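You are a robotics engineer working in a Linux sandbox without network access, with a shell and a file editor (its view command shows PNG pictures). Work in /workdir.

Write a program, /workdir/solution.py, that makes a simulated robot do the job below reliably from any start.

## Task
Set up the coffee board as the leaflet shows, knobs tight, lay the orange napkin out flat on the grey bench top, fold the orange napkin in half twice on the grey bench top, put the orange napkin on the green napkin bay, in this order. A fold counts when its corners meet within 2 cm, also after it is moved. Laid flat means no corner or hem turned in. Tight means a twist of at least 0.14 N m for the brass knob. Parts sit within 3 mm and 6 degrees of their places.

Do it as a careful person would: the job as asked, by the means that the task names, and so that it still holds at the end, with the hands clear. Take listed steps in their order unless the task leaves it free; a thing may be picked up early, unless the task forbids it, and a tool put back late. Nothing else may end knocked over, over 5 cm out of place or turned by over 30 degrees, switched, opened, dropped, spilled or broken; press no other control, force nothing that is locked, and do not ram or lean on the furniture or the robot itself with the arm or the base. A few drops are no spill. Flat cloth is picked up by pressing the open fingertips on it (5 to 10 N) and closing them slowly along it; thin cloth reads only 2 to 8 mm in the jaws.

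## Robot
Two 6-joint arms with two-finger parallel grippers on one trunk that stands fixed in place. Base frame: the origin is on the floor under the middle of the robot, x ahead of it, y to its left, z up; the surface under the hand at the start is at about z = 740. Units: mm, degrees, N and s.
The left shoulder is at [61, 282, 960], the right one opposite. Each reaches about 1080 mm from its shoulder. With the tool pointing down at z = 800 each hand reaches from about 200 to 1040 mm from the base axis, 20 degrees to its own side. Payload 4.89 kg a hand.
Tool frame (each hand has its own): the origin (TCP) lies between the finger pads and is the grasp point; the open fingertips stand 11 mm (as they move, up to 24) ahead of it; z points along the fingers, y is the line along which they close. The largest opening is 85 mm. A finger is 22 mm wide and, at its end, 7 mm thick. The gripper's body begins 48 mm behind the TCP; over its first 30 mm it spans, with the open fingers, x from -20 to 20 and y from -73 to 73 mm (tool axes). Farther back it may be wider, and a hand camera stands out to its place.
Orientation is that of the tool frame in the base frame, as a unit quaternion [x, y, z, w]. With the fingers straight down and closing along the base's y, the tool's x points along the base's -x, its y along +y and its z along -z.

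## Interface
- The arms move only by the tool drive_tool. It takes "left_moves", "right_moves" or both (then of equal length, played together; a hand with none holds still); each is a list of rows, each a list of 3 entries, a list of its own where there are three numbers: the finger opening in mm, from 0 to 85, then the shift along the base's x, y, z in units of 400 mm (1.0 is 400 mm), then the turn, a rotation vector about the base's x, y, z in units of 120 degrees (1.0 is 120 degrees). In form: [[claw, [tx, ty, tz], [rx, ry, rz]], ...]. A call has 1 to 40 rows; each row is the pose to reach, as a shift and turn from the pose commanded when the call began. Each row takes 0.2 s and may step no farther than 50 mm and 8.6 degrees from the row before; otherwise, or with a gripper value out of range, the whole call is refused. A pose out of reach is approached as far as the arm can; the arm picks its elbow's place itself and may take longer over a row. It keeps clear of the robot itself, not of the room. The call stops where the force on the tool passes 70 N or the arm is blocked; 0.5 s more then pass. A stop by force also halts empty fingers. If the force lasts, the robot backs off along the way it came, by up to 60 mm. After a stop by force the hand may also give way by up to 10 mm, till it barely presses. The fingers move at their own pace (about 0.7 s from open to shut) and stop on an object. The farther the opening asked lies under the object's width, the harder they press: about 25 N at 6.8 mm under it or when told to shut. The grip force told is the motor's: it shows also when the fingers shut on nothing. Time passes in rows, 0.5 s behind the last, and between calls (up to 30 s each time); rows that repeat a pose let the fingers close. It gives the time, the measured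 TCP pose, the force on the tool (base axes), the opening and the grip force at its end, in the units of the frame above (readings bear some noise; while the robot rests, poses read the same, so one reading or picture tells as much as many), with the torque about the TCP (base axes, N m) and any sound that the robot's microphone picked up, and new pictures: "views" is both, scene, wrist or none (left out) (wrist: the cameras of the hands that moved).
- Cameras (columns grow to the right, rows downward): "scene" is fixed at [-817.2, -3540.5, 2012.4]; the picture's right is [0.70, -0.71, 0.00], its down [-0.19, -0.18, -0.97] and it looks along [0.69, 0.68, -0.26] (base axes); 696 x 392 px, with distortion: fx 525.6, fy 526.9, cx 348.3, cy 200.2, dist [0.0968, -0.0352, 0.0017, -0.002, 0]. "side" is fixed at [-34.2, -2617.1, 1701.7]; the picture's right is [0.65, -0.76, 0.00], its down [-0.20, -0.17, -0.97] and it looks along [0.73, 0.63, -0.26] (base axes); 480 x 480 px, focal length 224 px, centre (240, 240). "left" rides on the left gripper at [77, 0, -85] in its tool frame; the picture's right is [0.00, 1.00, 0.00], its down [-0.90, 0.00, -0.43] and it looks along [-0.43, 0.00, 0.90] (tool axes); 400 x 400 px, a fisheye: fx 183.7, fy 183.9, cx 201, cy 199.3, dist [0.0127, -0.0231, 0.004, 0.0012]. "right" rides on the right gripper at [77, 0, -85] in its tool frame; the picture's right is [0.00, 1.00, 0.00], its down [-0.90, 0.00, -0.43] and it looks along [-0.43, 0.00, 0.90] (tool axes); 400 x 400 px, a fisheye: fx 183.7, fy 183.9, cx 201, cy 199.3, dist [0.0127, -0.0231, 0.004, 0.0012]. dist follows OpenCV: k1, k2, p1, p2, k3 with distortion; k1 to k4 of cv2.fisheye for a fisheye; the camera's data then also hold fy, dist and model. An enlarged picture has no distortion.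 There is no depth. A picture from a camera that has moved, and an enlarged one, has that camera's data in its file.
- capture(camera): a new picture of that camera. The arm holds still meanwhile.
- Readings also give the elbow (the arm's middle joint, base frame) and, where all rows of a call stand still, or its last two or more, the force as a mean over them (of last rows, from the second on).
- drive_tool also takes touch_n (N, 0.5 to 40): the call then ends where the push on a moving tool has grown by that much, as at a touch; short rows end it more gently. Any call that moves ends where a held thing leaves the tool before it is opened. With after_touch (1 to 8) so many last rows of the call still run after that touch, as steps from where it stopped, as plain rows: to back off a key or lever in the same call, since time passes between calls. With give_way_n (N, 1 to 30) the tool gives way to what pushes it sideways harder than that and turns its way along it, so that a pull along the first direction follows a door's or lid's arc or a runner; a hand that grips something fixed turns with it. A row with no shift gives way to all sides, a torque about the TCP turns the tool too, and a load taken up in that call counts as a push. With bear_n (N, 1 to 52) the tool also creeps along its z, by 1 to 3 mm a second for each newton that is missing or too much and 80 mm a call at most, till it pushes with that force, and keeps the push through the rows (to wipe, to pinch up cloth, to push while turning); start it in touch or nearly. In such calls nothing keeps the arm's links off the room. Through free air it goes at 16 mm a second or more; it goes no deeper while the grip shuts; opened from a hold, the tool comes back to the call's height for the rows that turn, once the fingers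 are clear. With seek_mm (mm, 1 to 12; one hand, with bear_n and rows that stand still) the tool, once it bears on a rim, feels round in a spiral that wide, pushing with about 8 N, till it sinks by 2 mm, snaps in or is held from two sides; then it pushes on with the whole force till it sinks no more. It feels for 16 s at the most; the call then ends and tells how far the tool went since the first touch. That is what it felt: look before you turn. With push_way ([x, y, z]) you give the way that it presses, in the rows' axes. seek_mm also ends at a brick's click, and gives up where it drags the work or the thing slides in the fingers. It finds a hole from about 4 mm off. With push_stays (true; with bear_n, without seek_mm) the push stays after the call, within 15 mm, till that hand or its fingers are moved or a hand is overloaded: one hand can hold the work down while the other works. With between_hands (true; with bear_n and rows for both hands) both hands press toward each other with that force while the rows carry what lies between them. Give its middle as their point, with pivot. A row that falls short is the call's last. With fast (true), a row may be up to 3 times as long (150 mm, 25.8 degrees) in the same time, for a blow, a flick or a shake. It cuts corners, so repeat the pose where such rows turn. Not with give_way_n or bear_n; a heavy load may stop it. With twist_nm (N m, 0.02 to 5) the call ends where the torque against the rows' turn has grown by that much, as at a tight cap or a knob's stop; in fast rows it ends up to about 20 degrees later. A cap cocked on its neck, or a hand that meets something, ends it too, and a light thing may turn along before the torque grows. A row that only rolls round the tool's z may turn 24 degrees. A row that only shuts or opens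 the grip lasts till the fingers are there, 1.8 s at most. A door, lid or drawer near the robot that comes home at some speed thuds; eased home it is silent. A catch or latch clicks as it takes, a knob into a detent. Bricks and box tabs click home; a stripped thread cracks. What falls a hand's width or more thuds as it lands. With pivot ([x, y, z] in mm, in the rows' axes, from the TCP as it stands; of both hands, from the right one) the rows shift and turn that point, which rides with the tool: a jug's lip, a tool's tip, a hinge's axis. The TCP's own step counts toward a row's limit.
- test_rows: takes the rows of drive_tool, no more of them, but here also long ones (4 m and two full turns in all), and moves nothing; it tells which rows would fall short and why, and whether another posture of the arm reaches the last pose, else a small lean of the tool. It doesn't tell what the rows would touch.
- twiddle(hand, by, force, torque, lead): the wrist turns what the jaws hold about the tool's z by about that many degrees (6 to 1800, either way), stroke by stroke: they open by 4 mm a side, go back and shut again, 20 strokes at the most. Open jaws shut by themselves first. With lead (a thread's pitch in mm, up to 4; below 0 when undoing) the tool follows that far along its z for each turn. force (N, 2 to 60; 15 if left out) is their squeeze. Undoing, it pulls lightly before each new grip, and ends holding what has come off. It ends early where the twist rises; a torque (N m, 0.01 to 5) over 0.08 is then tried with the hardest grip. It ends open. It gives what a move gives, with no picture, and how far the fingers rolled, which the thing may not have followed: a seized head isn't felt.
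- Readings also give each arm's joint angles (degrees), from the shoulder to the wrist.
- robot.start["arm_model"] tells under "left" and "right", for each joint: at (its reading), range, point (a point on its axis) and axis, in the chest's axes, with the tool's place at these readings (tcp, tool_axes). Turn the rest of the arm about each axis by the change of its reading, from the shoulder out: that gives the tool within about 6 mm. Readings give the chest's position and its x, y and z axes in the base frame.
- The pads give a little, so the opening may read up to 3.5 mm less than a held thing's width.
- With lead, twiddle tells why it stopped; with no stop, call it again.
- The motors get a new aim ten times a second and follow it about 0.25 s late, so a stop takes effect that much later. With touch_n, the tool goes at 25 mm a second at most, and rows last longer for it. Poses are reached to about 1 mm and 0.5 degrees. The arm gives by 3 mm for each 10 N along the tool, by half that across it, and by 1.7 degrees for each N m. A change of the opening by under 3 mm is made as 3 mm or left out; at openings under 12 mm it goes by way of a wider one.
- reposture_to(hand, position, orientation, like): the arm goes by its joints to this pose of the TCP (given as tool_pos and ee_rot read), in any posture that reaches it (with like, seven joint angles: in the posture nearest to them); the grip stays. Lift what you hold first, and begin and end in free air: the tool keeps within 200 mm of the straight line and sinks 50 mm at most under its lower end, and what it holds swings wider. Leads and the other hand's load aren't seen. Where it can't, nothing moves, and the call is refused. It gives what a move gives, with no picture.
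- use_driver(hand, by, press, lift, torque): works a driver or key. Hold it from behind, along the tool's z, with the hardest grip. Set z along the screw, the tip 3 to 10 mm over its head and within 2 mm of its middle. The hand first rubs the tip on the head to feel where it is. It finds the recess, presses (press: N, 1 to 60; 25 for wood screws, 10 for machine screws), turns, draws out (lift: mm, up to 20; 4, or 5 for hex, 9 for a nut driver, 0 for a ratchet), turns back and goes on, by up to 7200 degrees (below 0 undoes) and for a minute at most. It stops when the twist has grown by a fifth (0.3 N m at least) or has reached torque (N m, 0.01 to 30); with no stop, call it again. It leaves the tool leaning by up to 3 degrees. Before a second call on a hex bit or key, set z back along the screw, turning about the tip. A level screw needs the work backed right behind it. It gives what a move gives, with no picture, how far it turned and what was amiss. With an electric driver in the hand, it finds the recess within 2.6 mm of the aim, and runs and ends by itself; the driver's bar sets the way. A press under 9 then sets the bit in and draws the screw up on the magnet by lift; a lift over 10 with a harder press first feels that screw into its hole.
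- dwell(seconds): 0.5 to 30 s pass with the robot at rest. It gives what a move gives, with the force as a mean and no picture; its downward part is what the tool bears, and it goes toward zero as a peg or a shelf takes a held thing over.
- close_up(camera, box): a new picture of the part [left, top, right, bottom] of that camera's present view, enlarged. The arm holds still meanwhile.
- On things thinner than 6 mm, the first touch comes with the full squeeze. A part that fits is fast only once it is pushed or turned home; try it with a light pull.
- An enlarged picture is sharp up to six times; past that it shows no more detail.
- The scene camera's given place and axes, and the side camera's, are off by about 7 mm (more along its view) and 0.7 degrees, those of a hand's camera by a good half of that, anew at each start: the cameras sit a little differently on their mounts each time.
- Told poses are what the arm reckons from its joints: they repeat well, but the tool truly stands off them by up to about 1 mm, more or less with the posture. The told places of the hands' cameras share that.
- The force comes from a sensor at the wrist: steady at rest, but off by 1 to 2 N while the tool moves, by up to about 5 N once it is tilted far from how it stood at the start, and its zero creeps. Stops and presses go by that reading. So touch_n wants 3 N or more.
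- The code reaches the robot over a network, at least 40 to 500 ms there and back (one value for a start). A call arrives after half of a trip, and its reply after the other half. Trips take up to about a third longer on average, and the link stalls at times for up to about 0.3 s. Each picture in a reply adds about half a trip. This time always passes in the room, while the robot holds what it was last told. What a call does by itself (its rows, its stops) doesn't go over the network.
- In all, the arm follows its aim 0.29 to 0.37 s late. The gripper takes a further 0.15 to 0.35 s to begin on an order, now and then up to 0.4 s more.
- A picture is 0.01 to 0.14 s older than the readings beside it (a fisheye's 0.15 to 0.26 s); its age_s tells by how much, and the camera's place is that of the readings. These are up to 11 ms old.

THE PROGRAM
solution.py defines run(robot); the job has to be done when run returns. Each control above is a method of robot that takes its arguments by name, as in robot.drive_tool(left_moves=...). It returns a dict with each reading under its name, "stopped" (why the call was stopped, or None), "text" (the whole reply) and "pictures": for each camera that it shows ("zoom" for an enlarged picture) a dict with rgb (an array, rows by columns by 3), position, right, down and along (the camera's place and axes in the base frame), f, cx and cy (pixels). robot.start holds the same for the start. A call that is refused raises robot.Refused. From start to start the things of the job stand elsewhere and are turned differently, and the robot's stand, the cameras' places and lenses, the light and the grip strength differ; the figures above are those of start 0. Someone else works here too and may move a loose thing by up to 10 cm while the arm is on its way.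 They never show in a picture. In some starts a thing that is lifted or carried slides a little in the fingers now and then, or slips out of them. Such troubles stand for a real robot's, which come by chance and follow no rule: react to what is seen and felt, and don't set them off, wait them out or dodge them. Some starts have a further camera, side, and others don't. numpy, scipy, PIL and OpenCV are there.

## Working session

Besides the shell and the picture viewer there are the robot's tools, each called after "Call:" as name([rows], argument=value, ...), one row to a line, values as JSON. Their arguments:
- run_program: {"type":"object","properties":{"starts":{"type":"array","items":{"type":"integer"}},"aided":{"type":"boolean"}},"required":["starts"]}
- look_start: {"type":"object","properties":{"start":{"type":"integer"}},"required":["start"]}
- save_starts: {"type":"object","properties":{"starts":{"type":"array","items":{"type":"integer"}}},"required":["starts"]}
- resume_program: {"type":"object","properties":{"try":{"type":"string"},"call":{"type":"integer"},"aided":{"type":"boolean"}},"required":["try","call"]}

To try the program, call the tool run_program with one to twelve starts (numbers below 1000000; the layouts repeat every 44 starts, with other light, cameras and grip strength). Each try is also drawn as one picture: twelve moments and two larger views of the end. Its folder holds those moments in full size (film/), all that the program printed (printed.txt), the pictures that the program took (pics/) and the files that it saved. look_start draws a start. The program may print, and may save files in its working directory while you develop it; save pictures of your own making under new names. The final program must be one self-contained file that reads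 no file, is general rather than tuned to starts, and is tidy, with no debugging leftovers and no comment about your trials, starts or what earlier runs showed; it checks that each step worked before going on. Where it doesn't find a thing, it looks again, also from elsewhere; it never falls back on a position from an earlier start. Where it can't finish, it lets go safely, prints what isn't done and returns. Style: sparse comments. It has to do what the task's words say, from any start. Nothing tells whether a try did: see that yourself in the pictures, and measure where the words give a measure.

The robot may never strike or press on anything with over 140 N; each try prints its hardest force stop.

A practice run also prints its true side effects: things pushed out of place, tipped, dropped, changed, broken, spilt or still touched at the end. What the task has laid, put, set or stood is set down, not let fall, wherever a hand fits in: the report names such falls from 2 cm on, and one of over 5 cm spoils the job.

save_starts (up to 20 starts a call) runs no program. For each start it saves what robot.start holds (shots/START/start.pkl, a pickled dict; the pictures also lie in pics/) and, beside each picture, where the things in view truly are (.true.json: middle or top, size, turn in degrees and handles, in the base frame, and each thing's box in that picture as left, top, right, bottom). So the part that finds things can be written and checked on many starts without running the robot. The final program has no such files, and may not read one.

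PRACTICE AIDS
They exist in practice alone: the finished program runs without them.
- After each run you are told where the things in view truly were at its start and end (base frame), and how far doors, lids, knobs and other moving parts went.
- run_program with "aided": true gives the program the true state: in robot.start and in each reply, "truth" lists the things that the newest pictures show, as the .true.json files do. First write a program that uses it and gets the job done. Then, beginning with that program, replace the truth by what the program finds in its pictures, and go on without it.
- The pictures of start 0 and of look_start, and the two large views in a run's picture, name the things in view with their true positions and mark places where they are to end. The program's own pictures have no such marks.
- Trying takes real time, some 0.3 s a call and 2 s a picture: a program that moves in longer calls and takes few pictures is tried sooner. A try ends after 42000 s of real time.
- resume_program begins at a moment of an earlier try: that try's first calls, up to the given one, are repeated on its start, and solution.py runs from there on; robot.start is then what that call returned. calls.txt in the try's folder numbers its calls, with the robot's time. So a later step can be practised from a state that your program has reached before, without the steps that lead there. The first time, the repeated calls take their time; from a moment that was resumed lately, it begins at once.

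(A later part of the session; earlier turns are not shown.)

```bash
cd /workdir; cat src/a_core.py src/b_view.py
```

```text
"""Sets up the coffee board, then flattens, folds and stows the napkin, by wrist cameras and touch."""
import itertools
import re

import cv2
import numpy as np
from scipy import ndimage, optimize
from scipy.spatial.transform import Rotation as Rot

UP = np.array([0.0, 0.0, 1.0])
DOWN = Rot.from_quat([0, 1, 0, 0])
LENS = np.array([77.0, 0.0, -85.0])
BENCH = 740.0


class Trouble(Exception):
    """A step did not work, but may if it is tried again."""


class Lost(Exception):
    """The job cannot be finished."""


# ---------------------------------------------------------------- geometry

def norm(v):
    return np.linalg.norm(v, axis=-1)


def unit(v):
    v = np.asarray(v, float)
    return v / (norm(v)[..., None] + 1e-12)


def wrap(angle, period=360.0):
    return (angle + period / 2) % period - period / 2


def heading(v):
    return np.degrees(np.arctan2(v[1], v[0]))


def way(angle):
    a = np.radians(angle)
    return np.stack([np.cos(a), np.sin(a), np.zeros_like(a)], -1)


def at(p, z):
    return np.array([p[0], p[1], z], float)


def spin(angle):
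    return Rot.from_euler("z", angle, degrees=True)


def frame(yaw, tilt=0.0, roll=0.0):
    """Tool orientation: the camera faces yaw, and the fingers lean that way by tilt."""
    return spin(yaw) * Rot.from_euler("y", -tilt, degrees=True) * DOWN * spin(roll)


# ---------------------------------------------------------------- arms

def tip(opening):
    """How far the fingertips stand ahead of the TCP."""
    return np.sqrt(57.15 ** 2 - (opening / 2 - 5) ** 2) - 32.2


class Hand:
    def __init__(self, bot, name):
        self.bot, self.name = bot, name
        self.side = 1 if name == "left" else -1
        model = bot.now["arm_model"][name]
        point, axis = np.array(model["point"]), np.array(model["axis"])
        self.base = point[0] + np.array(bot.now["chest position"])
        flat = point - np.outer(point @ axis[1], axis[1])
        self.span = norm(flat[3] - flat[1]) + norm(flat[4] - flat[3])
        self.offset = abs((point[6] - point[0]) @ axis[1])
        self.link = abs((point[6] - point[5]) @ axis[5])
        self.length = abs((np.array(model["tcp"]) - point[5]) @ axis[6])
        self.turn = np.array([heading(self.rot.apply([-1, 0, 0])), 0.0, 0.0])
        self.claw = 85.0
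        self.mount, self.white = np.zeros(6), None

    @property
    def pos(self):
        return np.array(self.bot.now[self.name + "_tool_pos"], float)

    @property
    def rot(self):
        return Rot.from_quat(self.bot.now[self.name + "_ee_rot"])

    @property
    def width(self):
        return self.bot.now[self.name + "_gripper_width"]

    @property
    def force(self):
        return np.array(self.bot.now[self.name + "_contact_force"], float)

    @property
    def other(self):
        return self.bot.right if self.side > 0 else self.bot.left

    def posture(self, pos, rot):
        """Reach to spare (mm), last joint's angle, wrist's side bend and the first wrist joint's place."""
        x, _, z = rot.as_matrix().T
        wrist = pos - self.length * z - self.base
        swing = heading(wrist) + self.side * np.degrees(np.arcsin(min(1.0, self.offset / norm(wrist[:2]))))
        ahead, across = way(swing), way(swing + 90)
        link = unit(np.cross(z, across))
        joint = wrist - self.link * link
        stretch = np.hypot(joint @ ahead, joint[2])
        roll = np.degrees(np.arctan2(np.cross(-link, x) @ z, -link @ x))
        bend = np.degrees(np.arcsin(z @ across))
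        return min(self.span - stretch, stretch - 230), roll, bend, self.base + joint - (joint @ across) * across

    def reaches(self, pos, turn, spare=6.0):
        slack, roll, bend, _ = self.posture(np.asarray(pos, float), frame(*turn))
        return slack > spare and abs(roll) < 170 and abs(bend) < 62

    def unwound(self, start, turn0, pos, turn):
        """The yaw to turn to, counted the way round that the last joint allows."""
        best = None
        for extra in (0, 360, -360):
            goal = np.array([turn0[0] + wrap(turn[0] - turn0[0]) + extra, turn[1], turn[2]])
            rolls = [self.posture(start + (pos - start) * s, frame(*(turn0 + (goal - turn0) * s)))[1]
                     for s in np.linspace(0, 1, 9)]
            worst = np.abs(np.degrees(np.unwrap(np.radians(rolls)))).max()
            if best is None or worst < best[0] - 1:
                best = (worst, goal)
        return best[1]

    def plan(self, stops, step=48.0, rows=None):
        """Rows through the stops; a stop is (position, turn or None, opening or None)."""
        pos, turn, out = self.pos, self.turn.copy(), []
        lag = (self.rot * frame(*turn).inv()).as_rotvec()
        for k, stop in enumerate(stops):
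            goal, aim, claw = (list(stop) + [None, None])[:3]
            goal = pos if goal is None else np.asarray(goal, float)
            aim = turn if aim is None else self.unwound(pos, turn, goal, (list(aim) + [0.0, 0.0])[:3])
            self.claw = self.claw if claw is None else float(np.clip(claw, 0, 85))
            change = np.abs(aim - turn)
            upright = max(abs(aim[1]), abs(turn[1])) < 1e-6 and norm(goal - pos) < 1e-6 and not lag.any()
            angle = np.hypot(change[0] + change[2], change[1]) + np.degrees(norm(lag))
            n = int(max(1, np.ceil(norm(goal - pos) / step), np.ceil(angle / (22 if upright else 8.3))))
            n = rows[k] if rows else n
            for s in np.arange(1, n + 1) / n:
                out.append((self.claw, pos + (goal - pos) * s,
                            Rot.from_rotvec(lag * (1 - s)) * frame(*(turn + (aim - turn) * s))))
            pos, turn, lag = goal, aim, np.zeros(3)
        self.turn = turn
        return out

    def go(self, *stops, step=48.0, **options):
        return self.bot.drive({self: self.plan(stops, step)}, **options)

    def shift(self, by, rows=1, claw=None, **options):
        """A straight move counted from the commanded pose, for use in contact."""
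        self.claw = self.claw if claw is None else float(np.clip(claw, 0, 85))
        moves = [[self.claw, list(np.asarray(by, float) * k / rows / 400), [0, 0, 0]] for k in range(1, rows + 1)]
        return self.bot.call("drive_tool", **{self.name + "_moves": moves}, **options)

    def grip(self, claw):
        self.shift([0, 0, 0], 2, claw)
        return self.width


class Bot:
    def __init__(self, robot):
        self.robot, self.now = robot, dict(robot.start)
        self.left, self.right = Hand(self, "left"), Hand(self, "right")
        self.hands = (self.left, self.right)

    def call(self, name, **arguments):
        try:
            reply = getattr(self.robot, name)(**arguments)
        except self.robot.Refused as refusal:
            raise Trouble(f"the robot refused {name}: {refusal}") from refusal
        self.now.update(reply)
        trace(self, name, arguments, reply)  #dev
        return reply

    def drive(self, plans, **options):
        """Plays planned rows of one or both hands, in as few calls as the limits allow."""
        base = {hand: (hand.pos, hand.rot) for hand in plans}
        total, first = max(len(rows) for rows in plans.values()), 0
        while True:
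            moves, last = {hand: [] for hand in plans}, first
            while last < total and last - first < 40:
                rows = {hand: rows[min(last, len(rows) - 1)] for hand, rows in plans.items()}
                turns = {hand: (row[2] * base[hand][1].inv()).as_rotvec(degrees=True) for hand, row in rows.items()}
                if max(norm(t) for t in turns.values()) > 168:
                    break
                for hand, row in rows.items():
                    moves[hand].append([row[0], list((row[1] - base[hand][0]) / 400), list(turns[hand] / 120)])
                last += 1
            reply = self.call("drive_tool", **{hand.name + "_moves": rows for hand, rows in moves.items()}, **options)
            if last >= total or reply["stopped"]:
                return reply
            base = {hand: rows[min(last, len(rows)) - 1][1:] for hand, rows in plans.items()}
            first = last

    def together(self, left, right, step=48.0, **options):
        """Both hands pass their stops at the same moments."""
        counts = []
        for k in range(1, len(left) + 1):
            lengths = []
            for hand, stops in zip(self.hands, (left, right)):
                kept = hand.turn, hand.claw
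                before = len(hand.plan(stops[:k - 1], step))
                hand.turn, hand.claw = kept
                lengths.append(len(hand.plan(stops[:k], step)) - before)
                hand.turn, hand.claw = kept
            counts.append(max(lengths))
        return self.drive({self.left: self.left.plan(left, rows=counts),
                           self.right: self.right.plan(right, rows=counts)}, **options)


# ---------------------------------------------------------------- pictures

class View:
    """A hand camera's picture, with the camera's place corrected by the measured mount error."""

    def __init__(self, picture, hand):
        self.data, self.hand = picture, hand
        self.rgb = np.asarray(picture["rgb"], np.float32)
        self.told = np.column_stack([picture[k] for k in ("right", "down", "along")])
        self.focal = np.array([picture["f"], picture.get("fy", picture["f"])])
        self.middle = np.array([picture["cx"], picture["cy"]]) - 0.5
        self.lens = picture["dist"] if picture.get("model") == "fisheye" else None
        self.tool = (hand.pos, hand.rot, hand.width)
        self.mounted(hand.mount)

    def mounted(self, mount):
        self.eye = np.asarray(self.data["position"], float) + self.told @ mount[:3]
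        self.axes = self.told @ Rot.from_rotvec(mount[3:], degrees=True).as_matrix()

    def bulge(self, angle):
        return 1 + sum(k * angle ** (2 * i + 2) for i, k in enumerate(self.lens))

    def project(self, points):
        local = (np.asarray(points, float) - self.eye) @ self.axes
        if self.lens is None:
            flat = local[..., :2] / np.maximum(local[..., 2:], 1e-3)
        else:
            radius = norm(local[..., :2]) + 1e-9
            angle = np.minimum(np.arctan2(radius, local[..., 2]), 1.5)
            flat = local[..., :2] * (angle * self.bulge(angle) / radius)[..., None]
        return flat * self.focal + self.middle

    def rays(self, pixels):
        flat = (np.asarray(pixels, float) - self.middle) / self.focal
        depth = np.ones(flat.shape[:-1])
        if self.lens is not None:
            radius = angle = norm(flat) + 1e-9
            for _ in range(6):
                angle = radius / self.bulge(angle)
            flat, depth = flat * (np.sin(angle) / radius)[..., None], np.cos(angle)
        return unit(np.concatenate([flat, depth[..., None]], -1) @ self.axes.T)

    def lift(self, pixels, z):
        rays = self.rays(pixels)
        return self.eye + rays * ((z - self.eye[2]) / np.minimum(rays[..., 2], -1e-3))[..., None]

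    def sample(self, pixels, image=None):
        grid = np.asarray(pixels, np.float32)
        flat = grid.reshape(grid.shape[0], -1, 2)
        image = self.rgb if image is None else image
        out = cv2.remap(image, flat[..., 0], flat[..., 1], cv2.INTER_LINEAR, borderMode=cv2.BORDER_REPLICATE)
        return out.reshape(grid.shape[:-1] + image.shape[2:])

    def inside(self, pixels, margin=2):
        size = np.array(self.rgb.shape[1::-1])
        ok = ((pixels >= margin) & (pixels <= size - 1 - margin)).all(-1)
        return ok if self.lens is None else ok & (norm(pixels - self.middle) < 0.48 * size[0])

    def shows(self, points):
        """Whether points are in the picture and not behind the hand's own fingers."""
        pos, rot, opening = self.tool
        eye, local = (self.eye - pos) @ rot.as_matrix(), (points - pos) @ rot.as_matrix()
        seen = self.inside(self.project(points), 4)
        for x in (12, 0, -12):
            cut = eye + (local - eye) * ((eye[0] - x) / np.maximum(eye[0] - local[..., 0], 1e-3))[..., None]
            out, back = np.abs(cut[..., 1]) - opening / 2, tip(opening) - cut[..., 2]
            finger = (back > -2) & (out > -1.5 - np.maximum(back - 38, 0)) & (out < np.clip(back, 15, 36))
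            seen &= (local[..., 0] > x) | ~(finger | (cut[..., 2] < -40))
        return seen

    def tones(self, points):
        """Lightness, redness and blueness as logarithms, against the bench's own colour."""
        colour = np.log((self.sample(self.project(points)) / self.hand.white + 0.04) / 1.04)
        return np.stack([colour.mean(-1), colour[..., 0] - colour[..., 1], colour[..., 2] - colour[..., 1]], -1)


class Grid:
    """A level raster over the bench: rows run along x, columns along y."""

    def __init__(self, low, high, pitch):
        self.low, self.pitch = np.array(low[:2], float), pitch
        self.shape = tuple(np.ceil((np.array(high[:2]) - self.low) / pitch).astype(int) + 1)

    @classmethod
    def around(cls, centre, reach, pitch):
        return cls(np.array(centre[:2]) - reach, np.array(centre[:2]) + reach, pitch)

    def points(self, z):
        cells = np.stack(np.meshgrid(*map(np.arange, self.shape), indexing="ij"), -1)
        return self.place(cells, z)

    def place(self, cells, z):
        xy = self.low + np.asarray(cells, float) * self.pitch
        return np.concatenate([xy, np.full(xy.shape[:-1] + (1,), z)], -1)

    def cells(self, points):
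        return (np.asarray(points, float)[..., :2] - self.low) / self.pitch

    def read(self, image, points, order=1):
        return ndimage.map_coordinates(image, np.moveaxis(self.cells(points), -1, 0), order=order, mode="nearest")


TONES = {
    "wood": ((-1.3, 0.2), (0.05, 0.42), (-0.95, -0.28)),
    "green": ((-3.0, -0.7), (-0.9, -0.18), (-0.5, 0.0)),
    "brown": ((-3.0, -0.8), (0.28, 0.7), (-0.62, -0.15)),
    "brass": ((-2.6, 0.2), (0.0, 0.85), (-2.2, -0.66)),
    "red": ((-2.2, -0.2), (0.55, 1.8), (-0.42, 0.15)),
    "orange": ((-2.4, 0.3), (0.27, 1.3), (-1.1, -0.2)),
    "blue": ((-1.3, 0.0), (-0.7, -0.13), (0.04, 0.4)),
    "black": ((-3.3, -0.8), (-0.1, 0.22), (-0.2, 0.12)),
    "dark": ((-3.0, -0.45), (0.03, 0.7), (-0.62, 0.0)),
    "dim": ((-1.4, -0.35), (-0.1, 0.15), (-0.17, 0.08)),
    "pale": ((-0.5, 0.4), (-0.08, 0.1), (-0.1, 0.12)),
    "plain": ((-1.3, 0.4), (-0.1, 0.13), (-0.2, 0.12)),
}


def likeness(tones, name):
    low, high = np.array(TONES[name]).T
    return np.clip(1 - (np.maximum(low - tones, tones - high) / [0.3, 0.07, 0.07]).max(-1), 0, 1)


def balance(view):
    """Takes the bench's colour from a wide picture."""
    points = Grid((520, -300), (950, 700), 6).points(BENCH)
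    colours = view.sample(view.project(points))[view.shows(points)]
    view.hand.white = np.median(colours[colours.min(1) >= np.percentile(colours.min(1), 45)], 0)


def picture(hand):
    return View(hand.bot.call("capture", camera=hand.name)["pictures"][hand.name], hand)


def close_up(hand, points):
    """An enlarged picture that takes in the given points."""
    start = hand.bot.robot.start
    first = start["pictures"][hand.name]
    carry = hand.rot * Rot.from_quat(start[hand.name + "_ee_rot"]).inv()
    data = dict(first, position=hand.pos + carry.apply(first["position"] - np.array(start[hand.name + "_tool_pos"])),
                **{k: carry.apply(first[k]) for k in ("right", "down", "along")})
    wide = View(data, hand)
    pixels = wide.project(np.reshape(points, (-1, 3)))
    centre, half = (pixels.min(0) + pixels.max(0)) / 2, max(np.ptp(pixels, axis=0).max() / 2 + 2, 16)
    box = np.clip(np.r_[centre - half, centre + half], 0, wide.rgb.shape[0]).round().astype(int)
    if min(box[2:] - box[:2]) < 12:
        raise Trouble("the place to look at is out of the camera's view")
    return View(hand.bot.call("close_up", camera=hand.name, box=box.tolist())["pictures"]["zoom"], hand)


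def dots(xs, ys, z):
    return [(x, y, z) for x in xs for y in ys]


def ring(centre, radius, count=12):
    return np.asarray(centre, float) + radius * way(np.arange(count) * 360.0 / count)
```

```bash
cd /workdir; cat src/h_cloth.py dev/cx.py dev/c7.py dev/shim.py dev/states.py dev/mk.sh dev/last.sh
```

```text
# ---------------------------------------------------------------- handling cloth

SIDE = 270.0


def fingertips(point, height=0.0, tilt=0.0, yaw=0.0, opening=0.0):
    """The TCP that puts the fingertips this high over a point of the bench."""
    return at(point, BENCH + height + 11 * abs(np.sin(np.radians(tilt)))) - frame(yaw, tilt).apply(tip(opening) * UP)


def bulk(hand, pos, turn, opening):
    """The hand, wrist and forearm as balls (x, y, z, radius)."""
    rot, half = frame(*turn), opening / 2
    balls = np.array([(0, 0, 10, 14 + half), (0, 0, -35, 36 + half), (0, 32, -70, 40), (0, -32, -70, 40), (-35, 0, -100, 28),
                      (45, 0, -100, 28), (80, 0, -100, 26), (0, 0, -150, 48), (0, 0, -hand.length, 64)], float)
    balls[:, :3] = rot.apply(balls[:, :3]) + pos
    joint = hand.posture(pos, rot)[3]
    back = unit(hand.base + 450 * UP - joint)
    arm = [(*point, 62) for point in ((joint + balls[-1, :3]) / 2, joint, joint + 110 * back, joint + 220 * back)]
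    return np.r_[balls, arm]


def hands_apart(poses, opening):
    """The gap between the two arms in these poses."""
    a, b = (bulk(hand, pos, turn, opening) for hand, (pos, turn) in poses.items())
    return (norm(a[:, None, :3] - b[:, :3]) - a[:, None, 3] - b[:, 3]).min()


def drive_all(bot, stops, **options):
    if len(stops) == 2:
        return bot.together(stops[bot.left], stops[bot.right], **options)
    (hand, own), = stops.items()
    return hand.go(*own, **options)


def squeeze(hands, openings, **options):
    """Works the fingers through these openings while the hands stay where they are."""
    for hand in hands:
        hand.claw = float(openings[-1])
    rows = [[float(opening), [0, 0, 0], [0, 0, 0]] for opening in openings]
    return hand.bot.call("drive_tool", **{hand.name + "_moves": rows for hand in hands}, **options)


def has_cloth(hand):
    return hand.claw == 0 and 0.7 < hand.width < 14


def pinch(scene, nips, opening, force=7, by=6):
    """Presses the open fingertips on the cloth and closes them along it; nips gives each hand its point and yaw."""
    for hand in sorted(nips, key=lambda hand: hand.side):
        point, yaw = nips[hand]
        if norm((hand.pos - point)[:2]) > 30 or abs(wrap(hand.turn[0] - yaw)) > 30:
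            travel(scene, hand, fingertips(point, 70), (yaw, 0), opening)
    guarded(drive_all(scene.bot, {hand: [(fingertips(point, 25), (yaw, 0), opening), (fingertips(point, 4, opening=opening),), (None,)]
                                  for hand, (point, yaw) in nips.items()}, step=25))
    squeeze(nips, [opening] * 4 + list(np.arange(opening - by, 0, -by)) + [0, 0], bear_n=force)
    drive_all(scene.bot, {hand: [(hand.pos + 14 * UP,), (None,)] for hand in nips}, step=7)
    return [hand for hand in nips if has_cloth(hand)]


def let_go(hands, opening=20.0):
    squeeze(hands, [opening] * 3)
    drive_all(hands[0].bot, {hand: [(hand.pos + 20 * UP,), (hand.pos + 70 * UP,)] for hand in hands}, step=20)


def span(bot):
    """Middle, facing and distance of the two hands."""
    across = at(bot.left.pos - bot.right.pos, 0)
    return (bot.left.pos + bot.right.pos) / 2, heading(across) - 90, norm(across)


def carry(bot, stops, step=35.0, **options):
    """Moves the cloth between the hands through stops (middle, fingertip height, facing, distance)."""
    middle, facing, apart = span(bot)
    now, paths, first = np.r_[middle[:2], middle[2] - tip(0) - BENCH, facing, apart], {hand: [] for hand in bot.hands}, facing
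    for middle, height, facing, apart in stops:
        goal = np.r_[middle[:2], height, now[3] + wrap(facing - now[3]), apart]
        count = int(abs(goal[3] - now[3]) / 12) + 1
        for state in np.linspace(now, goal, count + 1)[1:]:
            for hand in bot.hands:
                point = at(state, 0) + hand.side * state[4] / 2 * way(state[3] + 90)
                paths[hand].append((fingertips(point, state[2]), (hand.turn[0] + state[3] - first, 0)))
        now = goal
    return drive_all(bot, paths, step=step, **options)
def nap(b,tag=''):
    if not true(b,'orange napkin'): picture(b.right)
    if not true(b,'orange napkin'): picture(b.left)
    t=true(b,'orange napkin')[0]; C=np.array(t['own_corners'],float)
    if tag: log(tag,'t',int(b.now['time']),str((C-[0,0,740]).astype(int).tolist()).replace(' ',''),'sides',*norm(C-np.roll(C,-1,0)).round().astype(int),'open',t['lies_open'],'top',int(t['top_z']-740))
    return C
SH=[0]
def save(im,tag):
    cv2.putText(im,tag,(2,20),0,.7,(0,0,0),2); SH[0]+=1; cv2.imwrite(f's{SH[0]:02d}.png',im)
def mark(v,c,tag,reach=200):
    b=v.hand.bot; g=Grid.around(c,reach,reach/200); im=v.sample(v.project(g.points(741)))[::-1,::-1,::-1].astype(np.uint8).copy()
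    C=nap(b,tag); keep('nap',v,C)
    for i,p in enumerate(C):
        q=400-g.cells(v.lift(v.project(p),741))[::-1]; q=tuple(int(x) for x in q); cv2.circle(im,q,2,(255,0,0),-1); cv2.putText(im,f'{i}:{int(p[2]-740)}',q,0,.55,(255,0,0))
    save(im,f"{tag} {true(b,'orange napkin')[0]['lies_open']}"); return C
def shot(sc,c,tag,reach=200,h=None):
    h=h or sc.bot.right; park(sc,h.other); travel(sc,h,at(c,1060)+[35,0,0],(0,0),85)
    return mark(close_up(h,ring(at(c,740),reach)),c,tag,reach)
def peek(h,p,tag,r=35):
    v=close_up(h,np.r_[ring(p,r),[p+r*UP]]); save(v.rgb[::-1,::-1,::-1].astype(np.uint8).copy(),tag)
def ends(C):
    o=np.argsort(-C[:,0]); far=C[o[:2]]; near=C[o[2:]]; return far[np.argsort(-far[:,1])],near[np.argsort(-near[:,1])]
def side(b,c,tag,r=230,cam='scene'):
    if not hasattr(b,'fixed'): b.fixed={}
    if cam not in b.fixed: b.fixed[cam]=b.call('capture',camera=cam)['pictures'][cam]
    d=b.fixed[cam]; l=np.column_stack([d[k] for k in('right','down','along')]).T@(np.array(c,float)-d['position'])
    u=l[:2]/l[2]*d['f']+[d['cx'],d['cy']]; h=r/l[2]*d['f']*np.array([1.78,1])
    im=b.call('close_up',camera=cam,box=[int(x) for x in np.r_[u-h,u+h]])['pictures']['zoom']['rgb']
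    save(cv2.resize(np.asarray(im)[:,153:543,::-1].astype(np.uint8),(400,400)),tag)
def pinch2(sc,nips,opening,force=7,by=4):
    """nips: hand -> (point,yaw,tilt,creep)"""
    b=sc.bot
    for h in sorted(nips,key=lambda h:h.side):
        p,yaw,tilt,_=nips[h]
        if norm((h.pos-p)[:2])>45 or abs(wrap(h.turn[0]-yaw))>30 or abs(h.turn[1]-tilt)>10: travel(sc,h,fingertips(p,60,tilt,yaw),(yaw,tilt),opening)
    guarded(drive_all(b,{h:[(fingertips(p,25,t,y),(y,t),opening),(fingertips(p,3,t,y,opening),),(None,)] for h,(p,y,t,_) in nips.items()},step=25))
    ws=[opening]*5+list(np.arange(opening-by,by/2,-by))+[0]*4
    rows={h.name+'_moves':[[float(w),list(np.array(n[3],float)*(1-w/opening)/400),[0,0,0]] for w in ws] for h,n in nips.items()}
    t0=b.now['time']; r=b.call('drive_tool',**rows,bear_n=force,push_way=[0,0,-1])
    for h in nips: h.claw=0.0
    w0=[h.width for h in nips]; f0=[h.force.tolist() for h in nips]
    drive_all(b,{h:[(h.pos+14*UP,),(None,)] for h in nips},step=7)
    log('  pinch dt',round(b.now['time']-t0,1),w0,[h.width for h in nips],f0,[h.force.tolist() for h in nips],r['stopped'])
    return [h for h in nips if has_cloth(h)]
def tips(h): return h.pos+h.rot.apply(tip(0)*UP)
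def sweep(b,stops,step=35,**o):
    """stops: list of {hand:(point,height,yaw,tilt)}"""
    return drive_all(b,{h:[(fingertips(s[h][0],s[h][1],s[h][3],s[h][2]),(s[h][2],s[h][3])) for s in stops] for h in stops[0]},step=step,**o)
def hem(sc,C,pair,al,ins,op,creep=1.0,tilt=0,force=7):
    L,R=sc.bot.hands; e=unit(at(pair[0]-pair[1],0)); n=np.cross(e,UP); n=n*np.sign(n@(C.mean(0)-pair[0]))
    N={h:(p-h.side*e*al+n*(ins+11*np.cos(np.radians(tilt))*(tilt!=0)),heading(e)-90,tilt,-h.side*e*op/2*creep) for h,p in zip((L,R),pair)}
    got=pinch2(sc,N,op,force); C=nap(sc.bot)
    log('   ',(al,ins,op,creep,tilt),'corner rel',*[(np.array([n,h.side*e,UP])@(C[norm(C-h.pos).argmin()]-tips(h))).round() for h in (L,R)],'W',int(span(sc.bot)[2]))
    return len(got)==2
def taut(b,most=35):
    e=unit(at(b.left.pos-b.right.pos,0)); W=span(b)[2]
    r=b.call('drive_tool',**{h.name+'_moves':[[0,list(e*h.side*k*2/400),[0,0,0]] for k in range(1,most//2+1)] for h in b.hands},touch_n=3)
    log('  taut',int(W),int(span(b)[2]),b.left.force[1],b.right.force[1],b.left.width,b.right.width,(r['stopped'] or '')[:20]); return span(b)[2]
def pose(p,z,turn): return (at(p,BENCH+z)-frame(*turn).apply(tip(0)*UP),turn)
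def slide(sc,pins,force=4,op=30):
    """pins: hand -> (point,yaw,goal,goal yaw)"""
    b=sc.bot
    for h in sorted(pins,key=lambda h:h.side):
        p,yaw,_,_=pins[h]; travel(sc,h,fingertips(p,50),(yaw,0),op)
    guarded(drive_all(b,{h:[(fingertips(p,3,0,y,op),),(None,)] for h,(p,y,_,_) in pins.items()},step=25))
    n=int(max(max(norm((g-p)[:2])/10,abs(gy-y)/6) for p,y,g,gy in pins.values()))+1
    ss=[0]*3+list(np.arange(1,n+1)/n)+[1,1]
    r=b.call('drive_tool',**{h.name+'_moves':[[op,list(at(g-p,0)*s/400),[0,0,(gy-y)*s/120]] for s in ss] for h,(p,y,g,gy) in pins.items()},bear_n=force)
    for h,(p,y,g,gy) in pins.items(): h.turn[0]+=gy-y
    log('  slide',[h.force for h in pins],r['stopped'])
    drive_all(b,{h:[(h.pos+15*UP,),(h.pos+60*UP,)] for h in pins},step=15)
def face(sc,X,ys,rolls,op=50):
    b=sc.bot
    r=drive_all(b,{h:[pose((X-30,y),120,(0,45,rolls[h]/2))+(op,),pose((X-60,y),90,(0,90,rolls[h])),pose((X-60,y),1,(0,90,rolls[h])),(None,),(None,)] for h,y in ys.items()})
    log('  level',r['stopped'],[(tips(h).round(),b.now[h.name+'_joint angles']) for h in ys])
    for h in ys: save(picture(h).rgb[:,:,::-1].astype(np.uint8).copy(),'hand')
    r=drive_all(b,{h:[pose((X-4,y),1,(0,90,rolls[h])),(None,)] for h,y in ys.items()},step=12)
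    squeeze(ys,[0,0]); log('  faces',r['stopped'],[(h.width,h.force) for h in ys]); nap(b,'gripped')
def st(b,p,h,f,t,W,toe=0): return {k:(at(p,0)+k.side*W/2*way(f+90),h,f+k.side*toe,t) for k in b.hands}
def tang(sc,C,pair,d,op,creep=1.0,force=7):
    L,R=sc.bot.hands; e=unit(at(pair[0]-pair[1],0)); n=np.cross(e,UP); n=n*np.sign(n@(C.mean(0)-pair[0])); toe=-45*np.sign(n[0])
    N={h:(p+(n-h.side*e)*d*.707,heading(e)-90+h.side*toe,0,-h.side*e*op/2*creep*.7) for h,p in zip((L,R),pair)}
    got=pinch2(sc,N,op,force); C=nap(sc.bot)
    log('   tang',(d,op),'corner rel',*[(np.array([n,h.side*e,UP])@(C[norm(C-h.pos).argmin()]-tips(h))).round() for h in (L,R)],'W',int(span(sc.bot)[2]))
    return len(got)==2,toe
def unpinch(b,creeps,op,force,by=4):
    ws=[0]*3+[12]*2+list(np.arange(12+by,op+1,by)); ws+=[ws[-1]]*2
    r=b.call('drive_tool',**{h.name+'_moves':[[float(w),list(np.array(c,float)*w/op/400),[0,0,0]] for w in ws] for h,c in creeps.items()},bear_n=force)
    for h in creeps: h.claw=float(ws[-1])
    log('  unpinch',op,force,[(h.force,(h.pos[2]-tip(op)-740).round(1)) for h in creeps],r['stopped']); nap(b,'  pressed')
    drive_all(b,{h:[(h.pos+12*UP,),(h.pos+60*UP,)] for h in creeps},step=10)
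def sidehem(sc,C,pair,al,ins,op,force=7):
    L,R=sc.bot.hands; e=unit(at(pair[0]-pair[1],0)); n=np.cross(e,UP); n=n*np.sign(n@(C.mean(0)-pair[0]))
    N={h:(p-h.side*e*ins+n*al,heading(e)-90+h.side*90,0,n*op/2) for h,p in zip((L,R),pair)}
    got=pinch2(sc,N,op,force); C=nap(sc.bot)
    log('   side',(al,ins,op),'corner rel',*[(np.array([n,h.side*e,UP])@(C[norm(C-h.pos).argmin()]-tips(h))).round() for h in (L,R)],'W',int(span(sc.bot)[2]))
    return len(got)==2
def run(robot):
    b,sc=restore(robot,STATES[11]); L,R=b.hands; X=425; yc=10; c=np.array([X+170,yc,740.])
    C=nap(b,'start'); far,near=ends(C)
    if not sidehem(sc,C,far,22,10,38): return
    m,fa,W=span(b); carry(b,[(m-[30,0,0],60,fa,W)]); W=taut(b)-4
    H=X+200
    carry(b,[(m-[90,0,0],170,fa/2,W),([H+15,yc],270,0,W),([H+15,yc],270,0,W)]); nap(b,'hang'); side(b,(620,yc,870),'hang',170)
    carry(b,[([H+15,yc],245,0,W),([H-100,yc],110,0,W),([H-100,yc],110,0,W)],step=25); C=nap(b,'half'); side(b,(580,yc,800),'half',150)
    for h in b.hands: save(picture(h).rgb[::-1,::-1,::-1].astype(np.uint8).copy(),'hand')
    low=C[np.argsort(C[:,2])[:2]]; low=low[np.argsort(-low[:,1])]; top=C[np.argsort(C[:,2])[2:]]
    fb=heading(low[0]-low[1])-90; g=low.mean(0)-8*way(fb)
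    carry(b,[(g-50*way(fb),70,fb,W),(g+4*way(fb),22,fb,W),(g,6,fb,W)],step=20); nap(b,'placed'); side(b,(600,yc,790),'placed',150)
    let_go(b.hands,20); side(b,(600,yc,790),'out',150); shot(sc,c,'fold1')
ARM={'left': {'at': [11.33, 13.51, 0.0, 89.94, 103.45, 90.0, 11.36], 'range': [[-170.0, 170.0], [-95.0, 112.0], [0.0, 0.0], [2.0, 164.0], [-66.0, 273.0], [-170.0, 170.0], [-175.0, 175.0]], 'point': [[60.0, 420.0, 0.0], [32.9, 284.7, 0.0], [32.9, 284.7, 0.0], [155.9, 393.6, 413.2], [529.8, 318.7, 322.1], [504.8, 194.2, 322.1], [602.9, 174.6, 222.1]], 'axis': [[0.0, 0.0, -1.0], [0.1965, 0.9805, 0.0], [0.0, 0.0, 0.0], [0.1965, 0.9805, 0.0], [-0.1965, -0.9805, 0.0], [0.9805, -0.1965, 0.0001], [-0.0001, 0.0001, 1.0]], 'slides': [False, False, False, False, False, False, False], 'tcp': [602.9, 174.5, 80.1], 'tool_axes': [[-1.0, -0.0005, -0.0001], [-0.0005, 1.0, -0.0001], [0.0001, -0.0001, -1.0]]}, 'right': {'at': [-1.73, 16.61, 0.0, 86.59, 103.27, 89.95, -1.7], 'range': [[-170.0, 170.0], [-95.0, 112.0], [0.0, 0.0], [2.0, 164.0], [-66.0, 273.0], [-170.0, 170.0], [-175.0, 175.0]], 'point': [[60.0, -420.0, 0.0], [64.2, -282.1, 0.0], [64.2, -282.1, 0.0], [181.7, -416.7, 407.3], [563.1, -428.2, 317.7], [567.0, -301.2, 317.7], [667.1, -304.2, 217.9]], 'axis': [[0.0, 0.0, 1.0], [0.0301, 0.9995, 0.0], [0.0, 0.0, 0.0], [0.0301, 0.9995, 0.0], [-0.0301, -0.9995, 0.0], [-0.9995, 0.0301, -0.0013], [0.0013, 0.0008, -1.0]], 'slides': [False, False, False, False, False, False, False], 'tcp': [667.2, -304.1, 75.8], 'tool_axes': [[-1.0, 0.0005, -0.0013], [0.0005, 1.0, 0.0008], [0.0013, 0.0008, -1.0]]}}
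class Shim:
    def __init__(s,robot):
        s.r=robot; st=dict(robot.start); pics={}
        for n in ('left','right'):
            rep=robot.capture(camera=n); st.update(rep); pics[n]=rep['pictures'][n]
        st['pictures']=pics; st.setdefault('arm_model',ARM); s.start=st
    def __getattr__(s,k): return getattr(s.r,k)
def resumed(robot):
    b=Bot(Shim(robot))
    for h in b.hands:
        h.claw=0.0 if h.width<9 else min(85.0,h.width); z=h.rot.apply(UP); h.turn[0]=heading(h.rot.apply([0,1,0]))-90
        h.turn[1]=round(np.degrees(np.arctan2(z@way(h.turn[0]),-z[2])))
    return b
def restore(robot,state):
    b=resumed(robot); sc=Scene(b); K={k.name:k for k in COUNTS}
    sc.things=[Thing(K[n],Place(p,y)) for n,p,y in state['things']]; sc.fronts=state['fronts']
    for h,(m,w) in zip(b.hands,state['hands']): h.mount=np.array(m); h.white=np.array(w)
    return b,sc
STATES={0: {'things': [('board', [758.23, 264.58, 740.0], -92.99), ('leaflet', [891.1, -100.07, 740.0], -90.64), ('bridge', [802.26, 168.89, 858.0], -93.37), ('filter', [800.79, 169.96, 876.0], -93.05), ('mug', [801.8, 169.71, 748.0], -94.7), ('glass', [692.42, 108.97, 748.0], -93.04), ('lid', [698.9, 235.79, 781.7], -93.09), ('milk pot', [695.62, 170.93, 748.0], -92.99), ('sugar pot', [698.62, 235.47, 748.0], -93.13), ('dripper', [801.49, 169.32, 856.5], -93.08), ('post holder', [747.48, -239.39, 740.0], 81.63), ('knob', [804.46, 226.69, 868.0], -93.03), ('knob', [798.34, 111.14, 868.0], -93.1), ('post', [797.74, 112.67, 748.0], -93.19), ('post', [804.07, 226.2, 748.0], -93.09)], 'fronts': [471.0], 'hands': [([-2.72, -3.129, -4.277, -0.361, 0.131, -0.437], [213.27685546875, 194.857421875, 157.59375]), ([-5.907, 1.788, 5.49, -0.06, 0.069, 0.369], [195.29248046875, 175.1181640625, 147.375])]}, 4: {'things':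 [('board', [783.5, 248.59, 740.0], -90.71), ('leaflet', [915.3, 32.54, 740.0], -106.11), ('filter', [830.13, 154.48, 876.0], -90.69), ('mug', [829.98, 155.84, 748.0], -90.81), ('glass', [723.26, 91.27, 748.0], -90.62), ('dripper', [829.68, 155.04, 856.5], -90.69), ('lid', [725.11, 217.46, 781.7], -90.7), ('milk pot', [724.14, 152.07, 748.0], -90.58), ('sugar pot', [724.86, 217.51, 748.0], -90.75), ('post holder', [845.67, -161.34, 740.0], 78.61), ('knob', [830.45, 212.67, 868.0], -90.69), ('post', [829.23, 97.97, 748.0], -90.76), ('post', [830.99, 212.46, 748.0], -90.5), ('knob', [829.31, 97.82, 868.0], -90.67), ('bridge', [830.42, 155.47, 858.0], -90.59)], 'fronts': [522.0], 'hands': [([2.679, -1.067, 1.234, -0.217, 0.039, -0.188], [208.6533203125, 201.4853515625, 180.54541015625]), ([-0.301, 2.179, -9.107, 0.33, 0.399, -0.433], [215.970703125, 216.248046875, 202.791015625])]}, 11: {'things': [('board', [706.99, 404.76, 740.0], -92.06), ('leaflet', [902.49, 13.16, 740.0], -86.11), ('bridge', [751.54, 311.06, 858.0], -92.4), ('filter', [751.38, 309.12, 876.0], -92.52), ('mug', [751.37, 310.02, 748.0], -92.33), ('glass', [642.05, 248.52, 748.0], -92.48), ('dripper', [750.75, 309.23, 856.5], -92.51), ('lid', [648.24, 375.38, 781.7], -92.52), ('milk pot', [644.35, 309.75, 748.0], -92.52), ('sugar pot', [647.86, 374.85, 748.0], -92.6), ('post holder', [882.22, -101.59, 740.0], 104.79), ('knob', [753.7, 366.46, 868.0], -92.54), ('post', [749.57, 253.14, 748.0], -92.06), ('post', [753.7, 368.06, 748.0], -92.06), ('knob', [748.7, 251.38, 868.0], -92.54)], 'fronts': [421.0], 'hands': [([3.321, -1.999, -2.02, -0.069, -0.228, 0.023], [201.05615234375, 196.82275390625, 179.8583984375]), ([-0.662, -0.645, -3.938, 0.147, 0.142, 0.159], [200.03271484375, 196.2099609375, 180.49609375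])]}, 6: {'things': [('board', [743.83, 375.47, 740.0], -92.55), ('leaflet', [930.23, 8.12, 740.0], -86.95), ('bridge', [787.33, 280.57, 858.0], -92.41), ('filter', [787.44, 281.01, 876.0], -92.55), ('mug', [787.88, 281.62, 748.0], -92.63), ('dripper', [787.45, 280.34, 856.5], -92.53), ('lid', [684.11, 347.23, 781.7], -92.53), ('milk pot', [681.63, 281.34, 748.0], -92.48), ('sugar pot', [684.12, 347.2, 748.0], -92.61), ('glass', [677.76, 220.34, 748.0], -92.52), ('post holder', [818.46, -98.3, 740.0], 62.53), ('knob', [789.6, 339.07, 868.0], -92.55), ('post', [784.3, 223.97, 748.0], -92.53), ('post', [790.0, 338.39, 748.0], -92.52), ('knob', [785.32, 223.52, 868.0], -92.58)], 'fronts': [471.0], 'hands': [([1.299, -4.553, 3.683, -0.105, -0.26, 0.129], [218.7080078125, 201.625, 179.2138671875]), ([0.42, -0.793, 8.583, 0.15, 0.032, 0.737], [253.15625, 231.0263671875, 203.0])]}, 5: {'things': [('board', [751.87, 283.37, 740.0], -91.51), ('leaflet', [923.05, -62.54, 740.0], -91.22), ('bridge', [797.37, 189.23, 858.0], -91.6), ('filter', [797.84, 189.52, 876.0], -91.51), ('mug', [797.28, 189.65, 748.0], -92.28), ('glass', [689.69, 126.93, 748.0], -91.44), ('dripper', [797.17, 189.19, 856.5], -91.55), ('lid', [692.03, 254.1, 781.7], -91.56), ('milk pot', [690.49, 189.28, 748.0], -91.43), ('sugar pot', [692.17, 253.72, 748.0], -91.62), ('post holder', [770.76, -206.18, 740.0], 56.49), ('knob', [798.62, 247.76, 868.0], -91.5), ('post', [795.6, 131.98, 748.0], -91.57), ('post', [798.64, 247.3, 748.0], -91.84), ('knob', [796.18, 132.34, 868.0], -91.52)], 'fronts': [472.0], 'hands': [([4.086, 1.047, -3.237, 0.195, -0.261, -0.22], [195.61328125, 185.3818359375, 164.2626953125]), ([-2.634, 1.516, 5.073, 0.091, -0.383, -0.159], [217.0, 206.41162109375, 184.4453125])]}, 35: {'things': [('board',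 [722.19, 315.34, 740.0], -90.91), ('leaflet', [843.8, -112.14, 740.0], -93.79), ('bridge', [768.61, 221.94, 858.0], -91.32), ('filter', [768.05, 221.6, 876.0], -91.02), ('mug', [768.9, 222.37, 748.0], -91.34), ('glass', [661.18, 157.4, 748.0], -90.94), ('dripper', [767.98, 221.87, 856.5], -91.0), ('lid', [663.78, 283.81, 781.7], -91.01), ('milk pot', [661.82, 219.32, 748.0], -90.87), ('sugar pot', [663.44, 284.61, 748.0], -91.04), ('knob', [769.24, 279.02, 868.0], -90.96), ('knob', [767.62, 164.03, 868.0], -91.06), ('post', [769.63, 279.58, 748.0], -90.91), ('post holder', [673.61, -189.37, 740.0], 88.79), ('post', [767.79, 164.6, 748.0], -90.91)], 'fronts': [421.0], 'hands': [([1.285, -0.603, -1.171, 0.442, 0.275, -0.421], [191.87060546875, 191.892578125, 176.0126953125]), ([2.195, 1.74, 3.92, -0.018, 0.001, 0.226], [174.625, 164.31494140625, 144.25])]}}
#!/bin/bash
# usage: mk.sh experiment.py  -> solution.py = src + dev helpers + experiment
cd /workdir; cat src/*.py dev/devhead.py "$@" > solution.py; python3 -c "import ast;ast.parse(open('/workdir/solution.py').read())"; date
#!/bin/bash
d=$(ls -d /workdir/runs/* | tail -1); date; cut -c1-220 $d/log.txt; python3 /workdir/dev/mg.py $d/s[0-9]*.png -c ${1:-4} -s ${2:-340}; tail -1 $d/calls.txt
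```

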